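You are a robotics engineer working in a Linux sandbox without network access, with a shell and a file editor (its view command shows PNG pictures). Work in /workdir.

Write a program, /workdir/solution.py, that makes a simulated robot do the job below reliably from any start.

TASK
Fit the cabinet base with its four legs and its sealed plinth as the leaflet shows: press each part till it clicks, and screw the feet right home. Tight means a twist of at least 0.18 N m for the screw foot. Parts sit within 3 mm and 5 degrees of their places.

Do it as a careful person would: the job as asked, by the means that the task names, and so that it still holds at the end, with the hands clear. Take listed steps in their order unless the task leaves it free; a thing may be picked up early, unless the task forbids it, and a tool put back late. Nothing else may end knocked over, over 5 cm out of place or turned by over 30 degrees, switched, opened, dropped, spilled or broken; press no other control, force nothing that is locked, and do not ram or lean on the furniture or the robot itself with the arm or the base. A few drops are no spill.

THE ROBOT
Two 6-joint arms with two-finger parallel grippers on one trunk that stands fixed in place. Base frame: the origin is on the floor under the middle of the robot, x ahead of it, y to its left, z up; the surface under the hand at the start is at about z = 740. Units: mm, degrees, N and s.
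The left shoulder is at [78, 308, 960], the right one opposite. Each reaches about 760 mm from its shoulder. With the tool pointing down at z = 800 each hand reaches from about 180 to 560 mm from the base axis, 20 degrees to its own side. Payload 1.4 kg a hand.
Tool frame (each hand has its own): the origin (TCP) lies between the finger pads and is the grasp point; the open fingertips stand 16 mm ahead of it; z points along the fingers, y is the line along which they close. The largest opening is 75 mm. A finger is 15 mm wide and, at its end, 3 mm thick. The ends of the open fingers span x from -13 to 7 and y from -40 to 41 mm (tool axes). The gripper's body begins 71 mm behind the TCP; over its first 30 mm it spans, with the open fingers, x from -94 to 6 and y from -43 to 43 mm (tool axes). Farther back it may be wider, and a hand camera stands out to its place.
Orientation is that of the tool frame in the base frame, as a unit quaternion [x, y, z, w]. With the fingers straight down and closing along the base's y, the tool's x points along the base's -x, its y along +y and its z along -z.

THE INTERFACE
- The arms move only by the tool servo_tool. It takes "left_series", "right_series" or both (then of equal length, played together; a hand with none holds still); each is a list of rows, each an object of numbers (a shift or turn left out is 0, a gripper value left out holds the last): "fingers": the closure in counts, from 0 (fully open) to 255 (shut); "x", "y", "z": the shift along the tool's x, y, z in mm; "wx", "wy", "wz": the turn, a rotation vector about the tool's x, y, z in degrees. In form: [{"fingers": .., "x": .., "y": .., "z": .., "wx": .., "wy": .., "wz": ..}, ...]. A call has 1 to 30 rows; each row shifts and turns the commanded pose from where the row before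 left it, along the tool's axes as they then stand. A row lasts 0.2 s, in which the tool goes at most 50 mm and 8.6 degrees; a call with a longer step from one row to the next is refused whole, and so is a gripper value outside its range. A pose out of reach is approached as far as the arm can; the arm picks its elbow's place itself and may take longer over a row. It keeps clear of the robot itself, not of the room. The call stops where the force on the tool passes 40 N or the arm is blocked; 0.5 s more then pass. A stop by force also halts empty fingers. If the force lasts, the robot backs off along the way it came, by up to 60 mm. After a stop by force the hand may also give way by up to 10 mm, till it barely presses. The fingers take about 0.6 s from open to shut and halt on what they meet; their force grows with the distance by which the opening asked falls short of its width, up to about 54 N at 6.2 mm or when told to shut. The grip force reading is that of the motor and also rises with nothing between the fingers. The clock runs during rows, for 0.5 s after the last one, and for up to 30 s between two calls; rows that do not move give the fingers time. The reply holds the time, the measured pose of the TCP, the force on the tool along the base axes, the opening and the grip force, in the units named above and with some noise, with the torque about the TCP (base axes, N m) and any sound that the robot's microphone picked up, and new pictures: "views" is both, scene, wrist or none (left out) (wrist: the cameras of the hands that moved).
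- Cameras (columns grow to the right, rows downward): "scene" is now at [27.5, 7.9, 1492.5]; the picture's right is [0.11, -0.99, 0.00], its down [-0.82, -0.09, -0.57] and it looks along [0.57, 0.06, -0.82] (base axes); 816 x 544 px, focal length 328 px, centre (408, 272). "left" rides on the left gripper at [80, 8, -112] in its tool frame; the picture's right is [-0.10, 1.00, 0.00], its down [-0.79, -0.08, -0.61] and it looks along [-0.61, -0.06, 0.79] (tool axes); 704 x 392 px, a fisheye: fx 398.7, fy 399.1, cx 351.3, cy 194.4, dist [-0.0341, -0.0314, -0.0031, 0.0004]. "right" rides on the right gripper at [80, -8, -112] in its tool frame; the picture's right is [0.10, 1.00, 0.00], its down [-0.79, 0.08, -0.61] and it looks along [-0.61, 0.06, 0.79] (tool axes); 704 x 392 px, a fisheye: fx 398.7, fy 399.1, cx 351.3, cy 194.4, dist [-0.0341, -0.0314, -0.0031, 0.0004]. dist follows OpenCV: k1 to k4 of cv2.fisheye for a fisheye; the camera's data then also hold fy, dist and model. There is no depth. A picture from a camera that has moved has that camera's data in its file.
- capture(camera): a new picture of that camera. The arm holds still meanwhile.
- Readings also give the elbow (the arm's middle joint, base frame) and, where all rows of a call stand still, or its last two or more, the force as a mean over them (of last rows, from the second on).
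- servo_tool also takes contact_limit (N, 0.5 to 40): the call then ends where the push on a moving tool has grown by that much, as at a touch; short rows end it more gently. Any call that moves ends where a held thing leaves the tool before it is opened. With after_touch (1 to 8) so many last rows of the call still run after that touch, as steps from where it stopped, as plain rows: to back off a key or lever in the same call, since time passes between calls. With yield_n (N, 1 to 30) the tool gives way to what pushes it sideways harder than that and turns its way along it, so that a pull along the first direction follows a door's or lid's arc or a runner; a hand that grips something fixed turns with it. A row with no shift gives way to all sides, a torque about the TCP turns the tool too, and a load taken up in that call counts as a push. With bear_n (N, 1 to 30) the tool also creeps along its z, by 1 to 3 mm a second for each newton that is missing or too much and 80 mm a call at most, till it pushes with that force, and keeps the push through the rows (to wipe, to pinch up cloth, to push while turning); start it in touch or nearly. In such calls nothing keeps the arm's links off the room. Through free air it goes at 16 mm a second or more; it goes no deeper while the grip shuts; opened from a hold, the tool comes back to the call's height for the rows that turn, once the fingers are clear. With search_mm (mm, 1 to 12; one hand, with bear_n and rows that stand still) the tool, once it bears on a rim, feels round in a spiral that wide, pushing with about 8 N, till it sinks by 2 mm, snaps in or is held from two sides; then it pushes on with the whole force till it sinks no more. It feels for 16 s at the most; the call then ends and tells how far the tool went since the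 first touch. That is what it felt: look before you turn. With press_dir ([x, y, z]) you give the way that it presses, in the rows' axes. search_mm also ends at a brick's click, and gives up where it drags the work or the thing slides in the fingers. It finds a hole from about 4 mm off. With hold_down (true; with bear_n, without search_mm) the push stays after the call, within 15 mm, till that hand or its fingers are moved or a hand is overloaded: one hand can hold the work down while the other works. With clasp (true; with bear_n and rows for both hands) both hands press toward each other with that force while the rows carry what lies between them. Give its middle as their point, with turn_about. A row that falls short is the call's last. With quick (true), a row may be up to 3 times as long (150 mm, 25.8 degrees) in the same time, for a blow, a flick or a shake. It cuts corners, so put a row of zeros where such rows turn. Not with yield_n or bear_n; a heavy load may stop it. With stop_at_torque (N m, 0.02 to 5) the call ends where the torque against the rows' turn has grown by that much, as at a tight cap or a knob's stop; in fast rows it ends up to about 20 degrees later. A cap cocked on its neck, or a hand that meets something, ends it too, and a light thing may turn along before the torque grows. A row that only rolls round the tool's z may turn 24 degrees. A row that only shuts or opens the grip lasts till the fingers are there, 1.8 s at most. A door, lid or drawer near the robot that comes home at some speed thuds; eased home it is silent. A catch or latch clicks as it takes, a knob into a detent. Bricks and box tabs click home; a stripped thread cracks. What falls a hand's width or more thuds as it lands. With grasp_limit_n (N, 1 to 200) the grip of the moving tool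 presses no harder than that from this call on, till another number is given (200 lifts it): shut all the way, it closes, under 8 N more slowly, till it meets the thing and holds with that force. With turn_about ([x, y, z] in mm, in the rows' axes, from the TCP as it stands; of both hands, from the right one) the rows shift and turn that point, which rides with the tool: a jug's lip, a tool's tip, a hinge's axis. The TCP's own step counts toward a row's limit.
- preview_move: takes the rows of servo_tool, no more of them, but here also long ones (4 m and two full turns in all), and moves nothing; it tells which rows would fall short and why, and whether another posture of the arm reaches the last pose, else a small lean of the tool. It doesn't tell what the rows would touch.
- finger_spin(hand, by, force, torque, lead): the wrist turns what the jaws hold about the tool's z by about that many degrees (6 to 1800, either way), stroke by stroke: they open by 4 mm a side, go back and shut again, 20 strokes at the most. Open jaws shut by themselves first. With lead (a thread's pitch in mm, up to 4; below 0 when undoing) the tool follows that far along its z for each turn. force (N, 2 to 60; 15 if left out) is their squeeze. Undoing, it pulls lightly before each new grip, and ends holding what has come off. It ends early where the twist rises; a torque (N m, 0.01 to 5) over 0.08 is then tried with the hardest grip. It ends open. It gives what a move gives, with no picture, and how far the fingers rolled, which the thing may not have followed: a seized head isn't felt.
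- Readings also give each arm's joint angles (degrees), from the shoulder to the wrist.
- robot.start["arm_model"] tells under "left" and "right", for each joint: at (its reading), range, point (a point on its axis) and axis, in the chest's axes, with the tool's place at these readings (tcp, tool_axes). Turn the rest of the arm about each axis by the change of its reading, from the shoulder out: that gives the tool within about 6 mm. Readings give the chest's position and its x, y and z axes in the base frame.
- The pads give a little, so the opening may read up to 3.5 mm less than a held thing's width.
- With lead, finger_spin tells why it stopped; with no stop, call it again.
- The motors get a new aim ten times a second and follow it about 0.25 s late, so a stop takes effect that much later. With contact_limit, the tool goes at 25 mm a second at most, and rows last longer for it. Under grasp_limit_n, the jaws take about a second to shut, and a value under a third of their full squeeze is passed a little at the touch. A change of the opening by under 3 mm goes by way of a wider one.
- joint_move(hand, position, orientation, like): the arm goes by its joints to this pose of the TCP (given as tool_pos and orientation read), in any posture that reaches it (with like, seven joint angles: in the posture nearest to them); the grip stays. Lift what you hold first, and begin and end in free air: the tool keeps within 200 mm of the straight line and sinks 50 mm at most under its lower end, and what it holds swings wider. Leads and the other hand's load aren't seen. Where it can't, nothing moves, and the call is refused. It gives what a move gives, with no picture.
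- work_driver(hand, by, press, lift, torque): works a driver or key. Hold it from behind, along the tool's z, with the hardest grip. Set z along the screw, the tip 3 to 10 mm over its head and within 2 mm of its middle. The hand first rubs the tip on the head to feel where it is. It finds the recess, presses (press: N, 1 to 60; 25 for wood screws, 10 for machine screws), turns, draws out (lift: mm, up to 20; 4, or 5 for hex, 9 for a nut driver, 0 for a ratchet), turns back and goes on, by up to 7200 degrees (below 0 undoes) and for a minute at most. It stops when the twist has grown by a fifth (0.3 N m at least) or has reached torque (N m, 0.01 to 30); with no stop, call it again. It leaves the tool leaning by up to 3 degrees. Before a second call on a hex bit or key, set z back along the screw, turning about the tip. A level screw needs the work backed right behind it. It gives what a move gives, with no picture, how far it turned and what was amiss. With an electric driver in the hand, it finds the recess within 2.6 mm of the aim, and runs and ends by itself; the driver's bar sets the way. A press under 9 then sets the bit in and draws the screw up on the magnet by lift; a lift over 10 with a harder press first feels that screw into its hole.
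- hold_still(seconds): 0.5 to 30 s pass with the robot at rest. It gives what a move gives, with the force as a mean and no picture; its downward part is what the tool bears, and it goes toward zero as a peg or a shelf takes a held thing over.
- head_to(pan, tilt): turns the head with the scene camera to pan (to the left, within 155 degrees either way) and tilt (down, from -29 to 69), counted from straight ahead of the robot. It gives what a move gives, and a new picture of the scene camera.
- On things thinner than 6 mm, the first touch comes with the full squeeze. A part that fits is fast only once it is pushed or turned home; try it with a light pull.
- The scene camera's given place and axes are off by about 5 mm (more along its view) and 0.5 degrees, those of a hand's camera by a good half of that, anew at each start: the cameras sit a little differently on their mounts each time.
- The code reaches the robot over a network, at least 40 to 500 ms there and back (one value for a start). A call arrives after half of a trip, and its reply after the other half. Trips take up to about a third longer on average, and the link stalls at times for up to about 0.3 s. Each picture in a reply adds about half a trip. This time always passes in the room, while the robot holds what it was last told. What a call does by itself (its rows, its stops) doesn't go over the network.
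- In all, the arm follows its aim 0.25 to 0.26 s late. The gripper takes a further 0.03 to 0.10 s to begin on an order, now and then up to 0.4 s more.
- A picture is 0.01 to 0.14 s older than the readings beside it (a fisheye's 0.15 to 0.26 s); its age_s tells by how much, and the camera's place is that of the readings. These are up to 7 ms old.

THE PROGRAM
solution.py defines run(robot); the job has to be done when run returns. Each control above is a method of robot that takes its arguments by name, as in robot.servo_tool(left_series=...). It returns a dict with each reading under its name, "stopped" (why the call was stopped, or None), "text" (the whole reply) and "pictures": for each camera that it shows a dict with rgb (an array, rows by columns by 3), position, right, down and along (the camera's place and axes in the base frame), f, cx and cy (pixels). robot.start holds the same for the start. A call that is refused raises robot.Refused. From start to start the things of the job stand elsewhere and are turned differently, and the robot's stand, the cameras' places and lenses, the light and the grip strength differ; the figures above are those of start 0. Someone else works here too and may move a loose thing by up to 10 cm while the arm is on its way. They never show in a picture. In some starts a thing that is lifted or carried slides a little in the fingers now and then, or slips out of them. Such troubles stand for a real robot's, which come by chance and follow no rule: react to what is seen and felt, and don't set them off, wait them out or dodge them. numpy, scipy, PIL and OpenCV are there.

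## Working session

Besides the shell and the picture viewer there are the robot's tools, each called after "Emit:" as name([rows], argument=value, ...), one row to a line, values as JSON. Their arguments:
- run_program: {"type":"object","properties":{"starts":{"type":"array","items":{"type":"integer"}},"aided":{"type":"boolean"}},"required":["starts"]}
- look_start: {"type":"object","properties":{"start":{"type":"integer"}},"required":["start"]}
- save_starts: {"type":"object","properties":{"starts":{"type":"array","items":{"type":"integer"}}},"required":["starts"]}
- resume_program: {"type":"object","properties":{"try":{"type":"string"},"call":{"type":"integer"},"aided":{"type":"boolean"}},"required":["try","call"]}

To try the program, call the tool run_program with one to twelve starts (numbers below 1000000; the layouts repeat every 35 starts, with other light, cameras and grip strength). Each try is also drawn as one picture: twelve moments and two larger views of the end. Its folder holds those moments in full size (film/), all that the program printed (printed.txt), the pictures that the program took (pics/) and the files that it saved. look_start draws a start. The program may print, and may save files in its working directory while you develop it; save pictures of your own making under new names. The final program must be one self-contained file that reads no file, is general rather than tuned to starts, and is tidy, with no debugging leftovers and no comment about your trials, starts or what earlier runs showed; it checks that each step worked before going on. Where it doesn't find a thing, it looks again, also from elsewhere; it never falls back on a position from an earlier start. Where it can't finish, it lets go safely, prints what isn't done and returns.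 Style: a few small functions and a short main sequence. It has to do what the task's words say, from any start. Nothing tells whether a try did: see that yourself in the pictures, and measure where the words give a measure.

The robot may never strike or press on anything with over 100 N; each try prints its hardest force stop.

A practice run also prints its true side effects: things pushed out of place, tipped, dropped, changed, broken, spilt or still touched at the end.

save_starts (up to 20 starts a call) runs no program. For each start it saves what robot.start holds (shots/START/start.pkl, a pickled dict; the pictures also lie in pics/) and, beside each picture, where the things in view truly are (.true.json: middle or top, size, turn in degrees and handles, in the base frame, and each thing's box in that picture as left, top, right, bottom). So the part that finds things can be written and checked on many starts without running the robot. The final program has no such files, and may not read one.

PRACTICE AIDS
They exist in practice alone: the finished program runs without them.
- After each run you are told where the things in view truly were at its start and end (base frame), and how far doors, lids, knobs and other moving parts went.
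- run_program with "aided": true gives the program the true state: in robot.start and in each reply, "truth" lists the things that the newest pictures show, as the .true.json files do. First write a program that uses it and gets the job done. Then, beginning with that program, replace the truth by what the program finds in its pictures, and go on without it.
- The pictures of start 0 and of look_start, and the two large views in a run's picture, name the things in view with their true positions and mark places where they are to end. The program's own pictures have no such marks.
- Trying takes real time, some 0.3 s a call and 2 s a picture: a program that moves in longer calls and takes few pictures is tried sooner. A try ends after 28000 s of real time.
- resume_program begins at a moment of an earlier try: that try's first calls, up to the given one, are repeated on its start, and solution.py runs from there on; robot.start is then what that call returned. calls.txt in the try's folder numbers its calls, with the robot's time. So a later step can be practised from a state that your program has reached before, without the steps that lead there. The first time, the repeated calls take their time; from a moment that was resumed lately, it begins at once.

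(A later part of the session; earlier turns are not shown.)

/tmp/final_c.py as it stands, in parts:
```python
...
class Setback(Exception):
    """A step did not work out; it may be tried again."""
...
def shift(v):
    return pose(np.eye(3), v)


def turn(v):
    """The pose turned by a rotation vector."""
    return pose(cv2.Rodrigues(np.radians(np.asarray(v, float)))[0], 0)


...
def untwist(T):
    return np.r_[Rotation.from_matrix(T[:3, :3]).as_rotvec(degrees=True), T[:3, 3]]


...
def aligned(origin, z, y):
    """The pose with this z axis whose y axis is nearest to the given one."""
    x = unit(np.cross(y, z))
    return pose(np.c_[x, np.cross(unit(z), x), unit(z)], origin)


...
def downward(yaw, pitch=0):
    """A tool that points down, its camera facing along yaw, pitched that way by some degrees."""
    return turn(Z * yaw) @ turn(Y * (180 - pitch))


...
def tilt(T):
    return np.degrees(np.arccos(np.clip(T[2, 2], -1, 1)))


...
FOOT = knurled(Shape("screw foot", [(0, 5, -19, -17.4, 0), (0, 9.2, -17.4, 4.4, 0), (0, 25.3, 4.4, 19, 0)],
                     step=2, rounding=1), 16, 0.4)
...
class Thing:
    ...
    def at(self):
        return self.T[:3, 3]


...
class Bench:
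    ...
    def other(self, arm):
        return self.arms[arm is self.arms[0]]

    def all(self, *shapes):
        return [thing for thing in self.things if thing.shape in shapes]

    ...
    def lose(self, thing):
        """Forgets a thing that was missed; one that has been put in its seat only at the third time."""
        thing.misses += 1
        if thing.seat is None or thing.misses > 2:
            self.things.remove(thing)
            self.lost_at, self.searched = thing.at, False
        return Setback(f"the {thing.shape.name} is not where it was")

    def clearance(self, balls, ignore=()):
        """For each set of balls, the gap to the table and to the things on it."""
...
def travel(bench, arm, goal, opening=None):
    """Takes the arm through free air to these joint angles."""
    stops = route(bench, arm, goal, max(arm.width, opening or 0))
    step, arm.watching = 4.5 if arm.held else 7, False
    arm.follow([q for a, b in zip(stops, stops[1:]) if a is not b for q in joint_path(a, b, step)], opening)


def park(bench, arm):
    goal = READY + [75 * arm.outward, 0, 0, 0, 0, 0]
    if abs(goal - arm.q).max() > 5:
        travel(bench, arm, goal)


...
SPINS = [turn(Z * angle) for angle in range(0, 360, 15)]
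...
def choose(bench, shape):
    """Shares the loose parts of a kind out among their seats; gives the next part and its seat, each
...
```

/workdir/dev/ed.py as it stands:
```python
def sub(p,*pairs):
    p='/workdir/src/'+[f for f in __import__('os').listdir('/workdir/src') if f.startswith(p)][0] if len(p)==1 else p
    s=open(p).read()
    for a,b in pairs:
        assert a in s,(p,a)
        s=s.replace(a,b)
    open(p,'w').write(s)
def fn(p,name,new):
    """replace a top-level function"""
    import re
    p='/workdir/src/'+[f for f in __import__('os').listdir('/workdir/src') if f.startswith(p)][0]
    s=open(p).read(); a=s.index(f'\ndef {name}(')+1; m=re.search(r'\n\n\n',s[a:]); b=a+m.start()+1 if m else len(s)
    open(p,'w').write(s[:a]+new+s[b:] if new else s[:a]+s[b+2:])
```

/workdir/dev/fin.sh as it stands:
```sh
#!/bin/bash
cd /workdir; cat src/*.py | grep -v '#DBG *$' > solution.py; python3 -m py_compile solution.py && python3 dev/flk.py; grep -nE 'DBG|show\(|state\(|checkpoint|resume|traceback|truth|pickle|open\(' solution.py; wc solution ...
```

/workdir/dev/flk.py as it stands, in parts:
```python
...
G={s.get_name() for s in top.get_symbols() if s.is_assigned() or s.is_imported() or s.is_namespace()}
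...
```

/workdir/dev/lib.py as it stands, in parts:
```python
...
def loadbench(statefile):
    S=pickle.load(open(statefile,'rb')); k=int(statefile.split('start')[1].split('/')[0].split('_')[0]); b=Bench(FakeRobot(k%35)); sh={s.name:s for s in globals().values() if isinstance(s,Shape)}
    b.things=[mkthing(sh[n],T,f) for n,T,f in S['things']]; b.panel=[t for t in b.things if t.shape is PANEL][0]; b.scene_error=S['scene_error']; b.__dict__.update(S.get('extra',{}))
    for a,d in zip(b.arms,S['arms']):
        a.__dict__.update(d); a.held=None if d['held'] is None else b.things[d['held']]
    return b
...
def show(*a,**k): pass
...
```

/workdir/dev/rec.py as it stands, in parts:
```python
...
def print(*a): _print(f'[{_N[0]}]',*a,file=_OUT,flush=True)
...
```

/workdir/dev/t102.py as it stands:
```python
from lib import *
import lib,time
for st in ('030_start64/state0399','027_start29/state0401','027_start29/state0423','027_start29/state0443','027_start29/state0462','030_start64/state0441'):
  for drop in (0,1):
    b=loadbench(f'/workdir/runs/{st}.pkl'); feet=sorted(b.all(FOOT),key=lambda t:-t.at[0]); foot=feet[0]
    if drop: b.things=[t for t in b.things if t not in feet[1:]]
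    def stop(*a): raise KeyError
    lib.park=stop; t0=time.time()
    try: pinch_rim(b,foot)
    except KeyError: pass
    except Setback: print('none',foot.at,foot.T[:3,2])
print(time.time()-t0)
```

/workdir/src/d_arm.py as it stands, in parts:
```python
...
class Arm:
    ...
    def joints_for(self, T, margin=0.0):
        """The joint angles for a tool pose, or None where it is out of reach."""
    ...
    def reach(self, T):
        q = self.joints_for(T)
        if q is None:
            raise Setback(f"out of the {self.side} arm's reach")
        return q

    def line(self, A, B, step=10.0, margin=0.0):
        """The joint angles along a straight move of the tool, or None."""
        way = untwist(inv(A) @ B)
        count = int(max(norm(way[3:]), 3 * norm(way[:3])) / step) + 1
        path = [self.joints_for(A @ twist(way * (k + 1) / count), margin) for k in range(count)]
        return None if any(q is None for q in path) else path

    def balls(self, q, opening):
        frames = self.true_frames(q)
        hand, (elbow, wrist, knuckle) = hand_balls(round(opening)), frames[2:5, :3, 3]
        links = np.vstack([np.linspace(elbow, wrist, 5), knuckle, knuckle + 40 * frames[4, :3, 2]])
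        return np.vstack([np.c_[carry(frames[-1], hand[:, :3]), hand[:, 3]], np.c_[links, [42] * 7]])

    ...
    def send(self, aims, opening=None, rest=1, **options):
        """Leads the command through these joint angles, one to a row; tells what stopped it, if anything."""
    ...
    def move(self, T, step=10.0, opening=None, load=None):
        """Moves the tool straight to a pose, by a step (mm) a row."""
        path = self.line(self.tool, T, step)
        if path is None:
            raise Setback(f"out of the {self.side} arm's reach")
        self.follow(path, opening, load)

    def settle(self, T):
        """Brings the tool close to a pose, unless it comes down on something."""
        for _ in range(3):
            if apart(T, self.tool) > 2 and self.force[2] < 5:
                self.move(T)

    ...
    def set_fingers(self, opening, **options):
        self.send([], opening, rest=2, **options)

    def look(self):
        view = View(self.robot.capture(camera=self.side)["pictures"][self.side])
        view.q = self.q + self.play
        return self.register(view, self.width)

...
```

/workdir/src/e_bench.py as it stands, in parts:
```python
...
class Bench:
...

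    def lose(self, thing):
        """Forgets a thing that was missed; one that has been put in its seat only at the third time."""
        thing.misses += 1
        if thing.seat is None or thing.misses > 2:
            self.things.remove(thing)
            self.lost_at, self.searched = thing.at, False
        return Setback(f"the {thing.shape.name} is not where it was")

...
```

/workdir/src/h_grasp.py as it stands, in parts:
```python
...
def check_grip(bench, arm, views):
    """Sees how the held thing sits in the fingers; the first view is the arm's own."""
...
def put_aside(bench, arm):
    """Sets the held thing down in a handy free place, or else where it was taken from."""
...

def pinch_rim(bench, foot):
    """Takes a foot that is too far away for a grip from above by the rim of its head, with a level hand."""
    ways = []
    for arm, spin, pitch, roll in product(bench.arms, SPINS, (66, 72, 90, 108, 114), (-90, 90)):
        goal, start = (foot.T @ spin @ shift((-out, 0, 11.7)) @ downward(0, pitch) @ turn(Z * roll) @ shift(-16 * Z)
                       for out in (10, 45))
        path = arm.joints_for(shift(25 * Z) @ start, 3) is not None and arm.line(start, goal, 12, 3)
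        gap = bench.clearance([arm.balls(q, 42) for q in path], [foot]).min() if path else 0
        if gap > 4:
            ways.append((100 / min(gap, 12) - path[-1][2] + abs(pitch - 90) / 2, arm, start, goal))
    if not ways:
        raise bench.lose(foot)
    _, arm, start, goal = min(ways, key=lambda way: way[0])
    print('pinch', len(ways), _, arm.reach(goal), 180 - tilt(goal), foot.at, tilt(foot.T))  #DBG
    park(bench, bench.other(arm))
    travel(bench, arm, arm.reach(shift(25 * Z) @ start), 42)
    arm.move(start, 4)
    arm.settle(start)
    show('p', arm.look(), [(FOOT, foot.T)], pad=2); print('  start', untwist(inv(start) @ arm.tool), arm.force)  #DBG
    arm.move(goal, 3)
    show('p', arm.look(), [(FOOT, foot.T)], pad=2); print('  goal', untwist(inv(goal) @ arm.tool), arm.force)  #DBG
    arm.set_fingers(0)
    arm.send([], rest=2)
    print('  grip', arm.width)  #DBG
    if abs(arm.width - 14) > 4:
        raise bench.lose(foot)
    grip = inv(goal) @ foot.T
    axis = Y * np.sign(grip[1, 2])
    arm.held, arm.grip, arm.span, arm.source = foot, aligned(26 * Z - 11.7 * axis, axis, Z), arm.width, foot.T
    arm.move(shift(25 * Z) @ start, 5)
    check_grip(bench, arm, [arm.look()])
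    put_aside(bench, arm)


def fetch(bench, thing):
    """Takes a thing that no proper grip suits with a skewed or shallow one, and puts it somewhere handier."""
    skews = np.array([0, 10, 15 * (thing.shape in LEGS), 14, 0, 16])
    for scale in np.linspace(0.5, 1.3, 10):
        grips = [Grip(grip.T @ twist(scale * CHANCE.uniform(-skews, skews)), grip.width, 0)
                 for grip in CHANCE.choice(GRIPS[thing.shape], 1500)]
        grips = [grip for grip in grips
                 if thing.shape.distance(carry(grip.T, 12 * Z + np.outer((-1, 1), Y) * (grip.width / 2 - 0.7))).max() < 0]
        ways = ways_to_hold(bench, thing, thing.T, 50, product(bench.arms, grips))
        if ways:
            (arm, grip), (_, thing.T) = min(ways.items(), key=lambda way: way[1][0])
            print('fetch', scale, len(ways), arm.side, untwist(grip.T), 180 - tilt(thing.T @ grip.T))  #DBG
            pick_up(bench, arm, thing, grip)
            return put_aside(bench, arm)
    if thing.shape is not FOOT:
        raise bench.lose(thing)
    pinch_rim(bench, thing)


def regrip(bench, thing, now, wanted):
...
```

View /tmp/m.png

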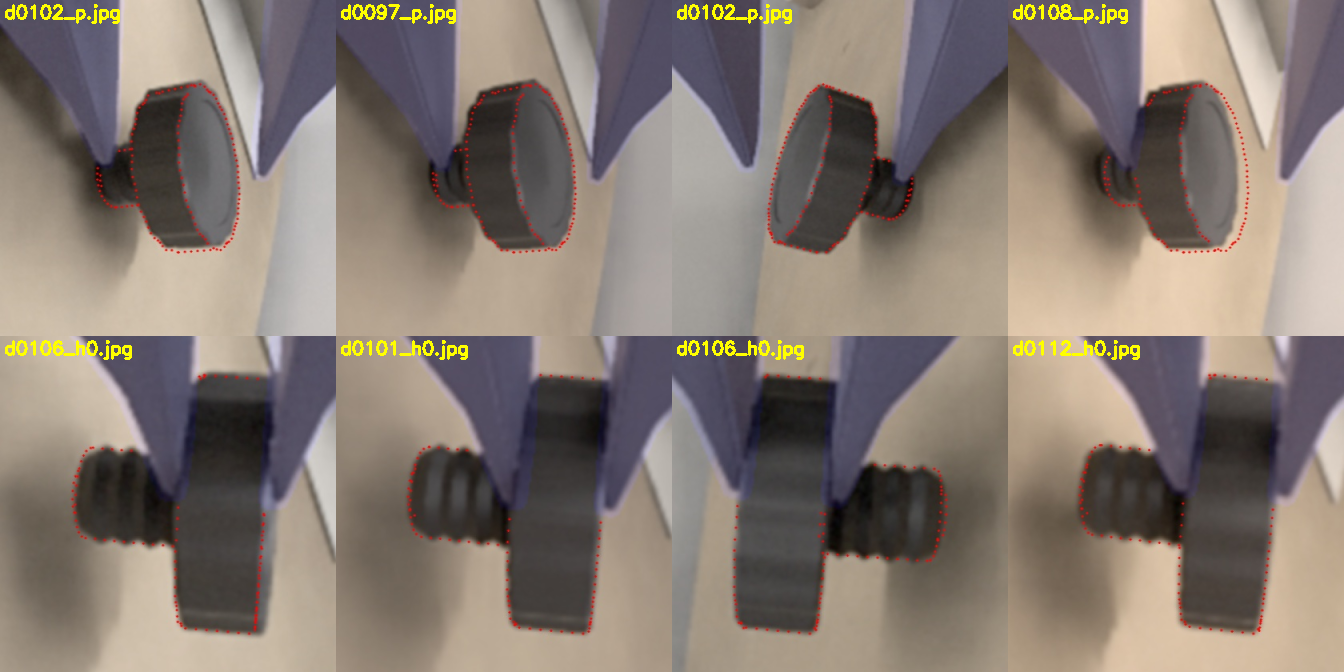

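```bash
cd /workdir; for f in $(grep -l "left the tool" runs/0[23]*/log.txt); do echo -n "$f: "; awk '/ plan | regrip | fetch /{p=$2" "$3" "$4} />>.*left the tool/{printf "%s %s; ", $1, p} END{print ""}' $f; done; grep -l "left the tool" runs/03[26]*/printed.txt; cd dev; python3 - <<'E'
from ed import *
fn('h','pinch_rim','''def pinch_rim(bench, foot):
    """Takes a foot that is too far away for a grip from above by the rim of its head, with a level hand."""
    ways = []
    for arm, spin, pitch, roll in product(bench.arms, SPINS, (66, 72, 90, 108, 114), (-90, 90)):
        goal, start = (foot.T @ spin @ shift((-out, 0, 11.7)) @ downward(0, pitch) @ turn(Z * roll) @ shift(-16 * Z)
                       for out in (6, 42))
        path = arm.joints_for(shift(25 * Z) @ start, 3) is not None and arm.line(start, goal, 12, 3)
        gap = bench.clearance([arm.balls(q, 42) for q in path], [foot]).min() if path else 0
        if gap > 4:
            ways.append((100 / min(gap, 12) - path[-1][2] + abs(pitch - 90) / 2, arm, start, goal))
    if not ways:
        raise bench.lose(foot, "cannot be reached")
    _, arm, start, goal = min(ways, key=lambda way: way[0])
    print('pinch', len(ways), _, arm.reach(goal), 180 - tilt(goal), foot.at, tilt(foot.T))  #DBG
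    park(bench, bench.other(arm))
    travel(bench, arm, arm.reach(shift(25 * Z) @ start), 42)
    arm.move(start, 4)
    arm.settle(start)
    arm.move(goal, 3)
    show('p', arm.look(), [(FOOT, foot.T)], pad=2); print('  goal', untwist(inv(goal) @ arm.tool), arm.force)  #DBG
    arm.set_fingers(0)
    arm.send([], rest=2)
    if abs(arm.width - 15) > 4:
        raise bench.lose(foot)
    axis = Y * np.sign(goal[:3, 1] @ foot.T[:3, 2])
    arm.held, arm.grip, arm.span, arm.source = foot, aligned(28 * Z - 11.7 * axis, axis, Z), arm.width, foot.T
    arm.clicks = 0
    arm.move(shift(25 * Z) @ start, 5)
    check_grip(bench, arm, [arm.look()])
''')
sub('h',("""    if thing.shape is not FOOT:
        raise bench.lose(thing)
    pinch_rim(bench, thing)
""","""    if thing.shape is not FOOT:
        raise bench.lose(thing, "cannot be reached")
    pinch_rim(bench, thing)
    put_aside(bench, arm)
"""))
sub('e',("    def lose(self, thing):","    def lose(self, thing, why=\"is not where it was\"):"),
("""Setback(f"the {thing.shape.name} is not where it was")""","""Setback(f"the {thing.shape.name} {why}")"""))
E
grep -n "spin" ../src/h_grasp.py ../src/j_screw.py | head; sed -n '/^def fetch/,/^def regrip/p' ../src/h_grasp.py; python3 t102.py | head -4
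```

```text
runs/025_start1/log.txt: [154] plan leg socket; 
runs/026_start4/log.txt: [296] plan plinth clip; 
runs/027_start3/log.txt: [915] plan plinth board; 
runs/029_start52/log.txt: [571] plan screw foot; 
runs/030_start57/log.txt: [390] plan leg tube; 
runs/030_start64/log.txt: [862] regrip 6 230; 
runs/030_start66/log.txt: [650] plan screw foot; 
runs/031_start73/log.txt: [1015] plan sealing strip; 
runs/037_start134/log.txt: [114] ; 
../src/h_grasp.py:221:    for arm, spin, pitch, roll in product(bench.arms, SPINS, (66, 72, 90, 108, 114), (-90, 90)):
../src/h_grasp.py:222:        goal, start = (foot.T @ spin @ shift((-out, 0, 11.7)) @ downward(0, pitch) @ turn(Z * roll) @ shift(-16 * Z)
../src/j_screw.py:8:def spin(arm, T, grip, angle, step, lead=0.0):
../src/j_screw.py:41:    arm.follow(spin(arm, foot, inv(arm.grip), FIRST_TURN, 6, LEAD), load=arm.lead_for(arm.q, PINCH, -3 * Z))
../src/j_screw.py:99:        turned, tight = wind(arm, [arm.q] + spin(arm, foot.T, tool, stroke, 1, LEAD), THREAD - 60 - foot.turned)
../src/j_screw.py:108:            arm.follow(spin(arm, foot.T @ twist([0, 0, -turned, 0, 0, -turned * LEAD / 360]), tool, -turned, 8))
def fetch(bench, thing):
    """Takes a thing that no proper grip suits with a skewed or shallow one, and puts it somewhere handier."""
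    skews = np.array([0, 10, 15 * (thing.shape in LEGS), 14, 0, 16])
    for scale in np.linspace(0.5, 1.3, 10):
        grips = [Grip(grip.T @ twist(scale * CHANCE.uniform(-skews, skews)), grip.width, 0)
                 for grip in CHANCE.choice(GRIPS[thing.shape], 1500)]
        grips = [grip for grip in grips
                 if thing.shape.distance(carry(grip.T, 12 * Z + np.outer((-1, 1), Y) * (grip.width / 2 - 0.7))).max() < 0]
        ways = ways_to_hold(bench, thing, thing.T, 50, product(bench.arms, grips))
        if ways:
            (arm, grip), (_, thing.T) = min(ways.items(), key=lambda way: way[1][0])
            print('fetch', scale, len(ways), arm.side, untwist(grip.T), 180 - tilt(thing.T @ grip.T))  #DBG
            pick_up(bench, arm, thing, grip)
            return put_aside(bench, arm)
    if thing.shape is not FOOT:
        raise bench.lose(thing, "cannot be reached")
    pinch_rim(bench, thing)
    put_aside(bench, arm)


def regrip(bench, thing, now, wanted):
pinch 10 47.74986263549374 [  6.02  78.53 -23.23 -36.84 -13.62  95.  ] 72.94461248289625 [ 776.6  -227.04  758.58] 0.9451248205504524
pinch 13 46.63733220354679 [  6.02  78.53 -23.23 -36.84 -13.62  95.  ] 72.94461248289625 [ 776.6  -227.04  758.58] 0.9451248205504524
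pinch 10 48.70692948030755 [  5.21  78.6  -23.67 -36.35  15.79 -95.15] 72.71978800593301 [ 776.59 -225.79  758.66] 1.02197926400457
pinch 13 47.1953350681585 [  6.05  78.63 -23.64 -36.63 -13.55  94.59] 72.98575956487102 [ 776.59 -225.79  758.66] 1.02197926400457
```

```bash
cd /workdir/dev; python3 - <<'E'
from ed import *
sub('h',("""    pinch_rim(bench, thing)
    put_aside(bench, arm)
""","""    put_aside(bench, pinch_rim(bench, thing))
"""),
("""    arm.move(shift(25 * Z) @ start, 5)
    check_grip(bench, arm, [arm.look()])
""","""    arm.move(shift(25 * Z) @ start, 5)
    check_grip(bench, arm, [arm.look()])
    return arm
"""),
('''    """Takes a foot that is too far away for a grip from above by the rim of its head, with a level hand."""
''','''    """Takes a foot that is too far away for a grip from above by the rim of its head, with a level hand;
    gives the arm that holds it."""
'''),
("for arm, spin, pitch, roll in product(","for arm, same, pitch, roll in product("),
("(foot.T @ spin @ shift((-out","(foot.T @ same @ shift((-out"))
E
cat > t103.py <<'E'
from lib import *
import lib
b=loadbench('/workdir/runs/030_start64/state0399.pkl'); foot=max(b.all(FOOT),key=lambda t:t.at[0])
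for roll in (-90,90):
    goal=foot.T@shift((-6,0,11.7))@downward(0,90)@turn(Z*roll)@shift(-16*Z)
    axis=Y*np.sign(goal[:3,1]@foot.T[:3,2]); G=aligned(28*Z-11.7*axis,axis,Z); print((inv(goal)@foot.T)[:3,2:].T.ravel(),G[:3,2:].T.ravel())
t,now,seat,then=choose(b,FOOT); print(t.at,seat[:2,3])
E
python3 t103.py; timeout 500 python3 dry.py 3 8 | tail -2; cd ..; dev/fin.sh; cp solution.py /tmp/final_d.py; rm -rf /tmp/src_d; cp -r src /tmp/src_d; diff /tmp/final_c.py solution.py
```

```text
[-0.  -1.   0.   0.  11.7 22. ] [-0.  -1.  -0.   0.  11.7 28. ]
[ -0.    1.    0.    0.  -11.7  22. ] [  0.    1.    0.    0.  -11.7  28. ]
choose screw foot [[48.0, 79.0, 48.0, 48.0], [44.0, 38.0, 39.0, 44.0], [-120.0, -130.0, -180.0, -170.0], [37.0, 54.0, 28.0, 37.0]] [4, 1, 0, 10] [12, 13, 18, 17] (3, 1, 2, 0)
[488.58 314.43 762.69] [-115.   45.]
The legs and the plinth are fitted.
567 calls 1401.4 s
  2191  14303 106241 solution.py
0
724c724
<     def lose(self, thing):
---
>     def lose(self, thing, why="is not where it was"):
730c730
<         return Setback(f"the {thing.shape.name} is not where it was")
---
>         return Setback(f"the {thing.shape.name} {why}")
1570,1587c1570,1598
< def drag_nearer(bench, thing):
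<     """Lays the shut fingers on top of a thing that is too far away to grip, and draws it nearer."""
<     arm = min(bench.arms, key=lambda arm: norm(arm.base - thing.at))
<     outward = unit((thing.at - arm.base) * [1, 1, 0])
<     points = carry(thing.T, thing.shape.points)
<     top = points[points[:, 2] > points[:, 2].max() - 3]
<     spot = 0.3 * top.mean(0) + 0.7 * top[np.argmin(top @ outward)]
<     for pitch, roll in product(range(40, 73, 4), (-90, 90, -70, 70)):
<         start = shift(spot) @ downward(heading(outward), pitch) @ turn(Z * roll) @ shift(-14 * Z)
<         end = shift(-70 * outward) @ start
<         path = arm.joints_for(start, 2) is not None and arm.line(start, end, 4, 2)
<         if path and bench.clearance([arm.balls(q, 0) for q in path], [thing]).min() > 4:
<             park(bench, bench.other(arm))
<             travel(bench, arm, arm.reach(shift(30 * Z) @ start), 0)
<             arm.move(start, 4, load=0)
<             arm.follow(path, load=arm.lead_for(path[0], 14 * Z, -2 * Z))
<             arm.move(shift(50 * Z) @ end)
<             return
---
> def pinch_rim(bench, foot):
>     """Takes a foot that is too far away for a grip from above by the rim of its head, with a level hand;
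>     gives the arm that holds it."""
>     ways = []
>     for arm, same, pitch, roll in product(bench.arms, SPINS, (66, 72, 90, 108, 114), (-90, 90)):
>         goal, start = (foot.T @ same @ shift((-out, 0, 11.7)) @ downward(0, pitch) @ turn(Z * roll) @ shift(-16 * Z)
>                        for out in (6, 42))
>         path = arm.joints_for(shift(25 * Z) @ start, 3) is not None and arm.line(start, goal, 12, 3)
>         gap = bench.clearance([arm.balls(q, 42) for q in path], [foot]).min() if path else 0
>         if gap > 4:
>             ways.append((100 / min(gap, 12) - path[-1][2] + abs(pitch - 90) / 2, arm, start, goal))
>     if not ways:
>         raise bench.lose(foot, "cannot be reached")
>     _, arm, start, goal = min(ways, key=lambda way: way[0])
>     park(bench, bench.other(arm))
>     travel(bench, arm, arm.reach(shift(25 * Z) @ start), 42)
>     arm.move(start, 4)
>     arm.settle(start)
>     arm.move(goal, 3)
>     arm.set_fingers(0)
>     arm.send([], rest=2)
>     if abs(arm.width - 15) > 4:
>         raise bench.lose(foot)
>     axis = Y * np.sign(goal[:3, 1] @ foot.T[:3, 2])
>     arm.held, arm.grip, arm.span, arm.source = foot, aligned(28 * Z - 11.7 * axis, axis, Z), arm.width, foot.T
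>     arm.clicks = 0
>     arm.move(shift(25 * Z) @ start, 5)
>     check_grip(bench, arm, [arm.look()])
>     return arm
1603,1604c1614,1616
<     drag_nearer(bench, thing)
<     raise bench.lose(thing)
---
>     if thing.shape is not FOOT:
>         raise bench.lose(thing, "cannot be reached")
>     put_aside(bench, pinch_rim(bench, thing))
2017c2029,2030
<     with the ways to hold the part there.  Tall parts go to the least handy seats first."""
---
>     with the ways to hold the part there.  Tall parts go to the least handy seats first, and
>     a part that is hard to get at comes last."""
2025c2038,2039
<     costs = np.array([[min(cheapest(first, second)[0], 300) for second in then] for first in now])
---
>     costs = np.array([[min(cheapest(first, second)[0], 300) if first else -10 * len(second) for second in then]
>                       for first in now])
2027c2041
<     pairs = [(things[i] not in astray, len(then[k]) * (-1 if shape is SOCKET else 1), i, k)
---
>     pairs = [(things[i] not in astray, not now[i], len(then[k]) * (-1 if shape is SOCKET else 1), i, k)
```

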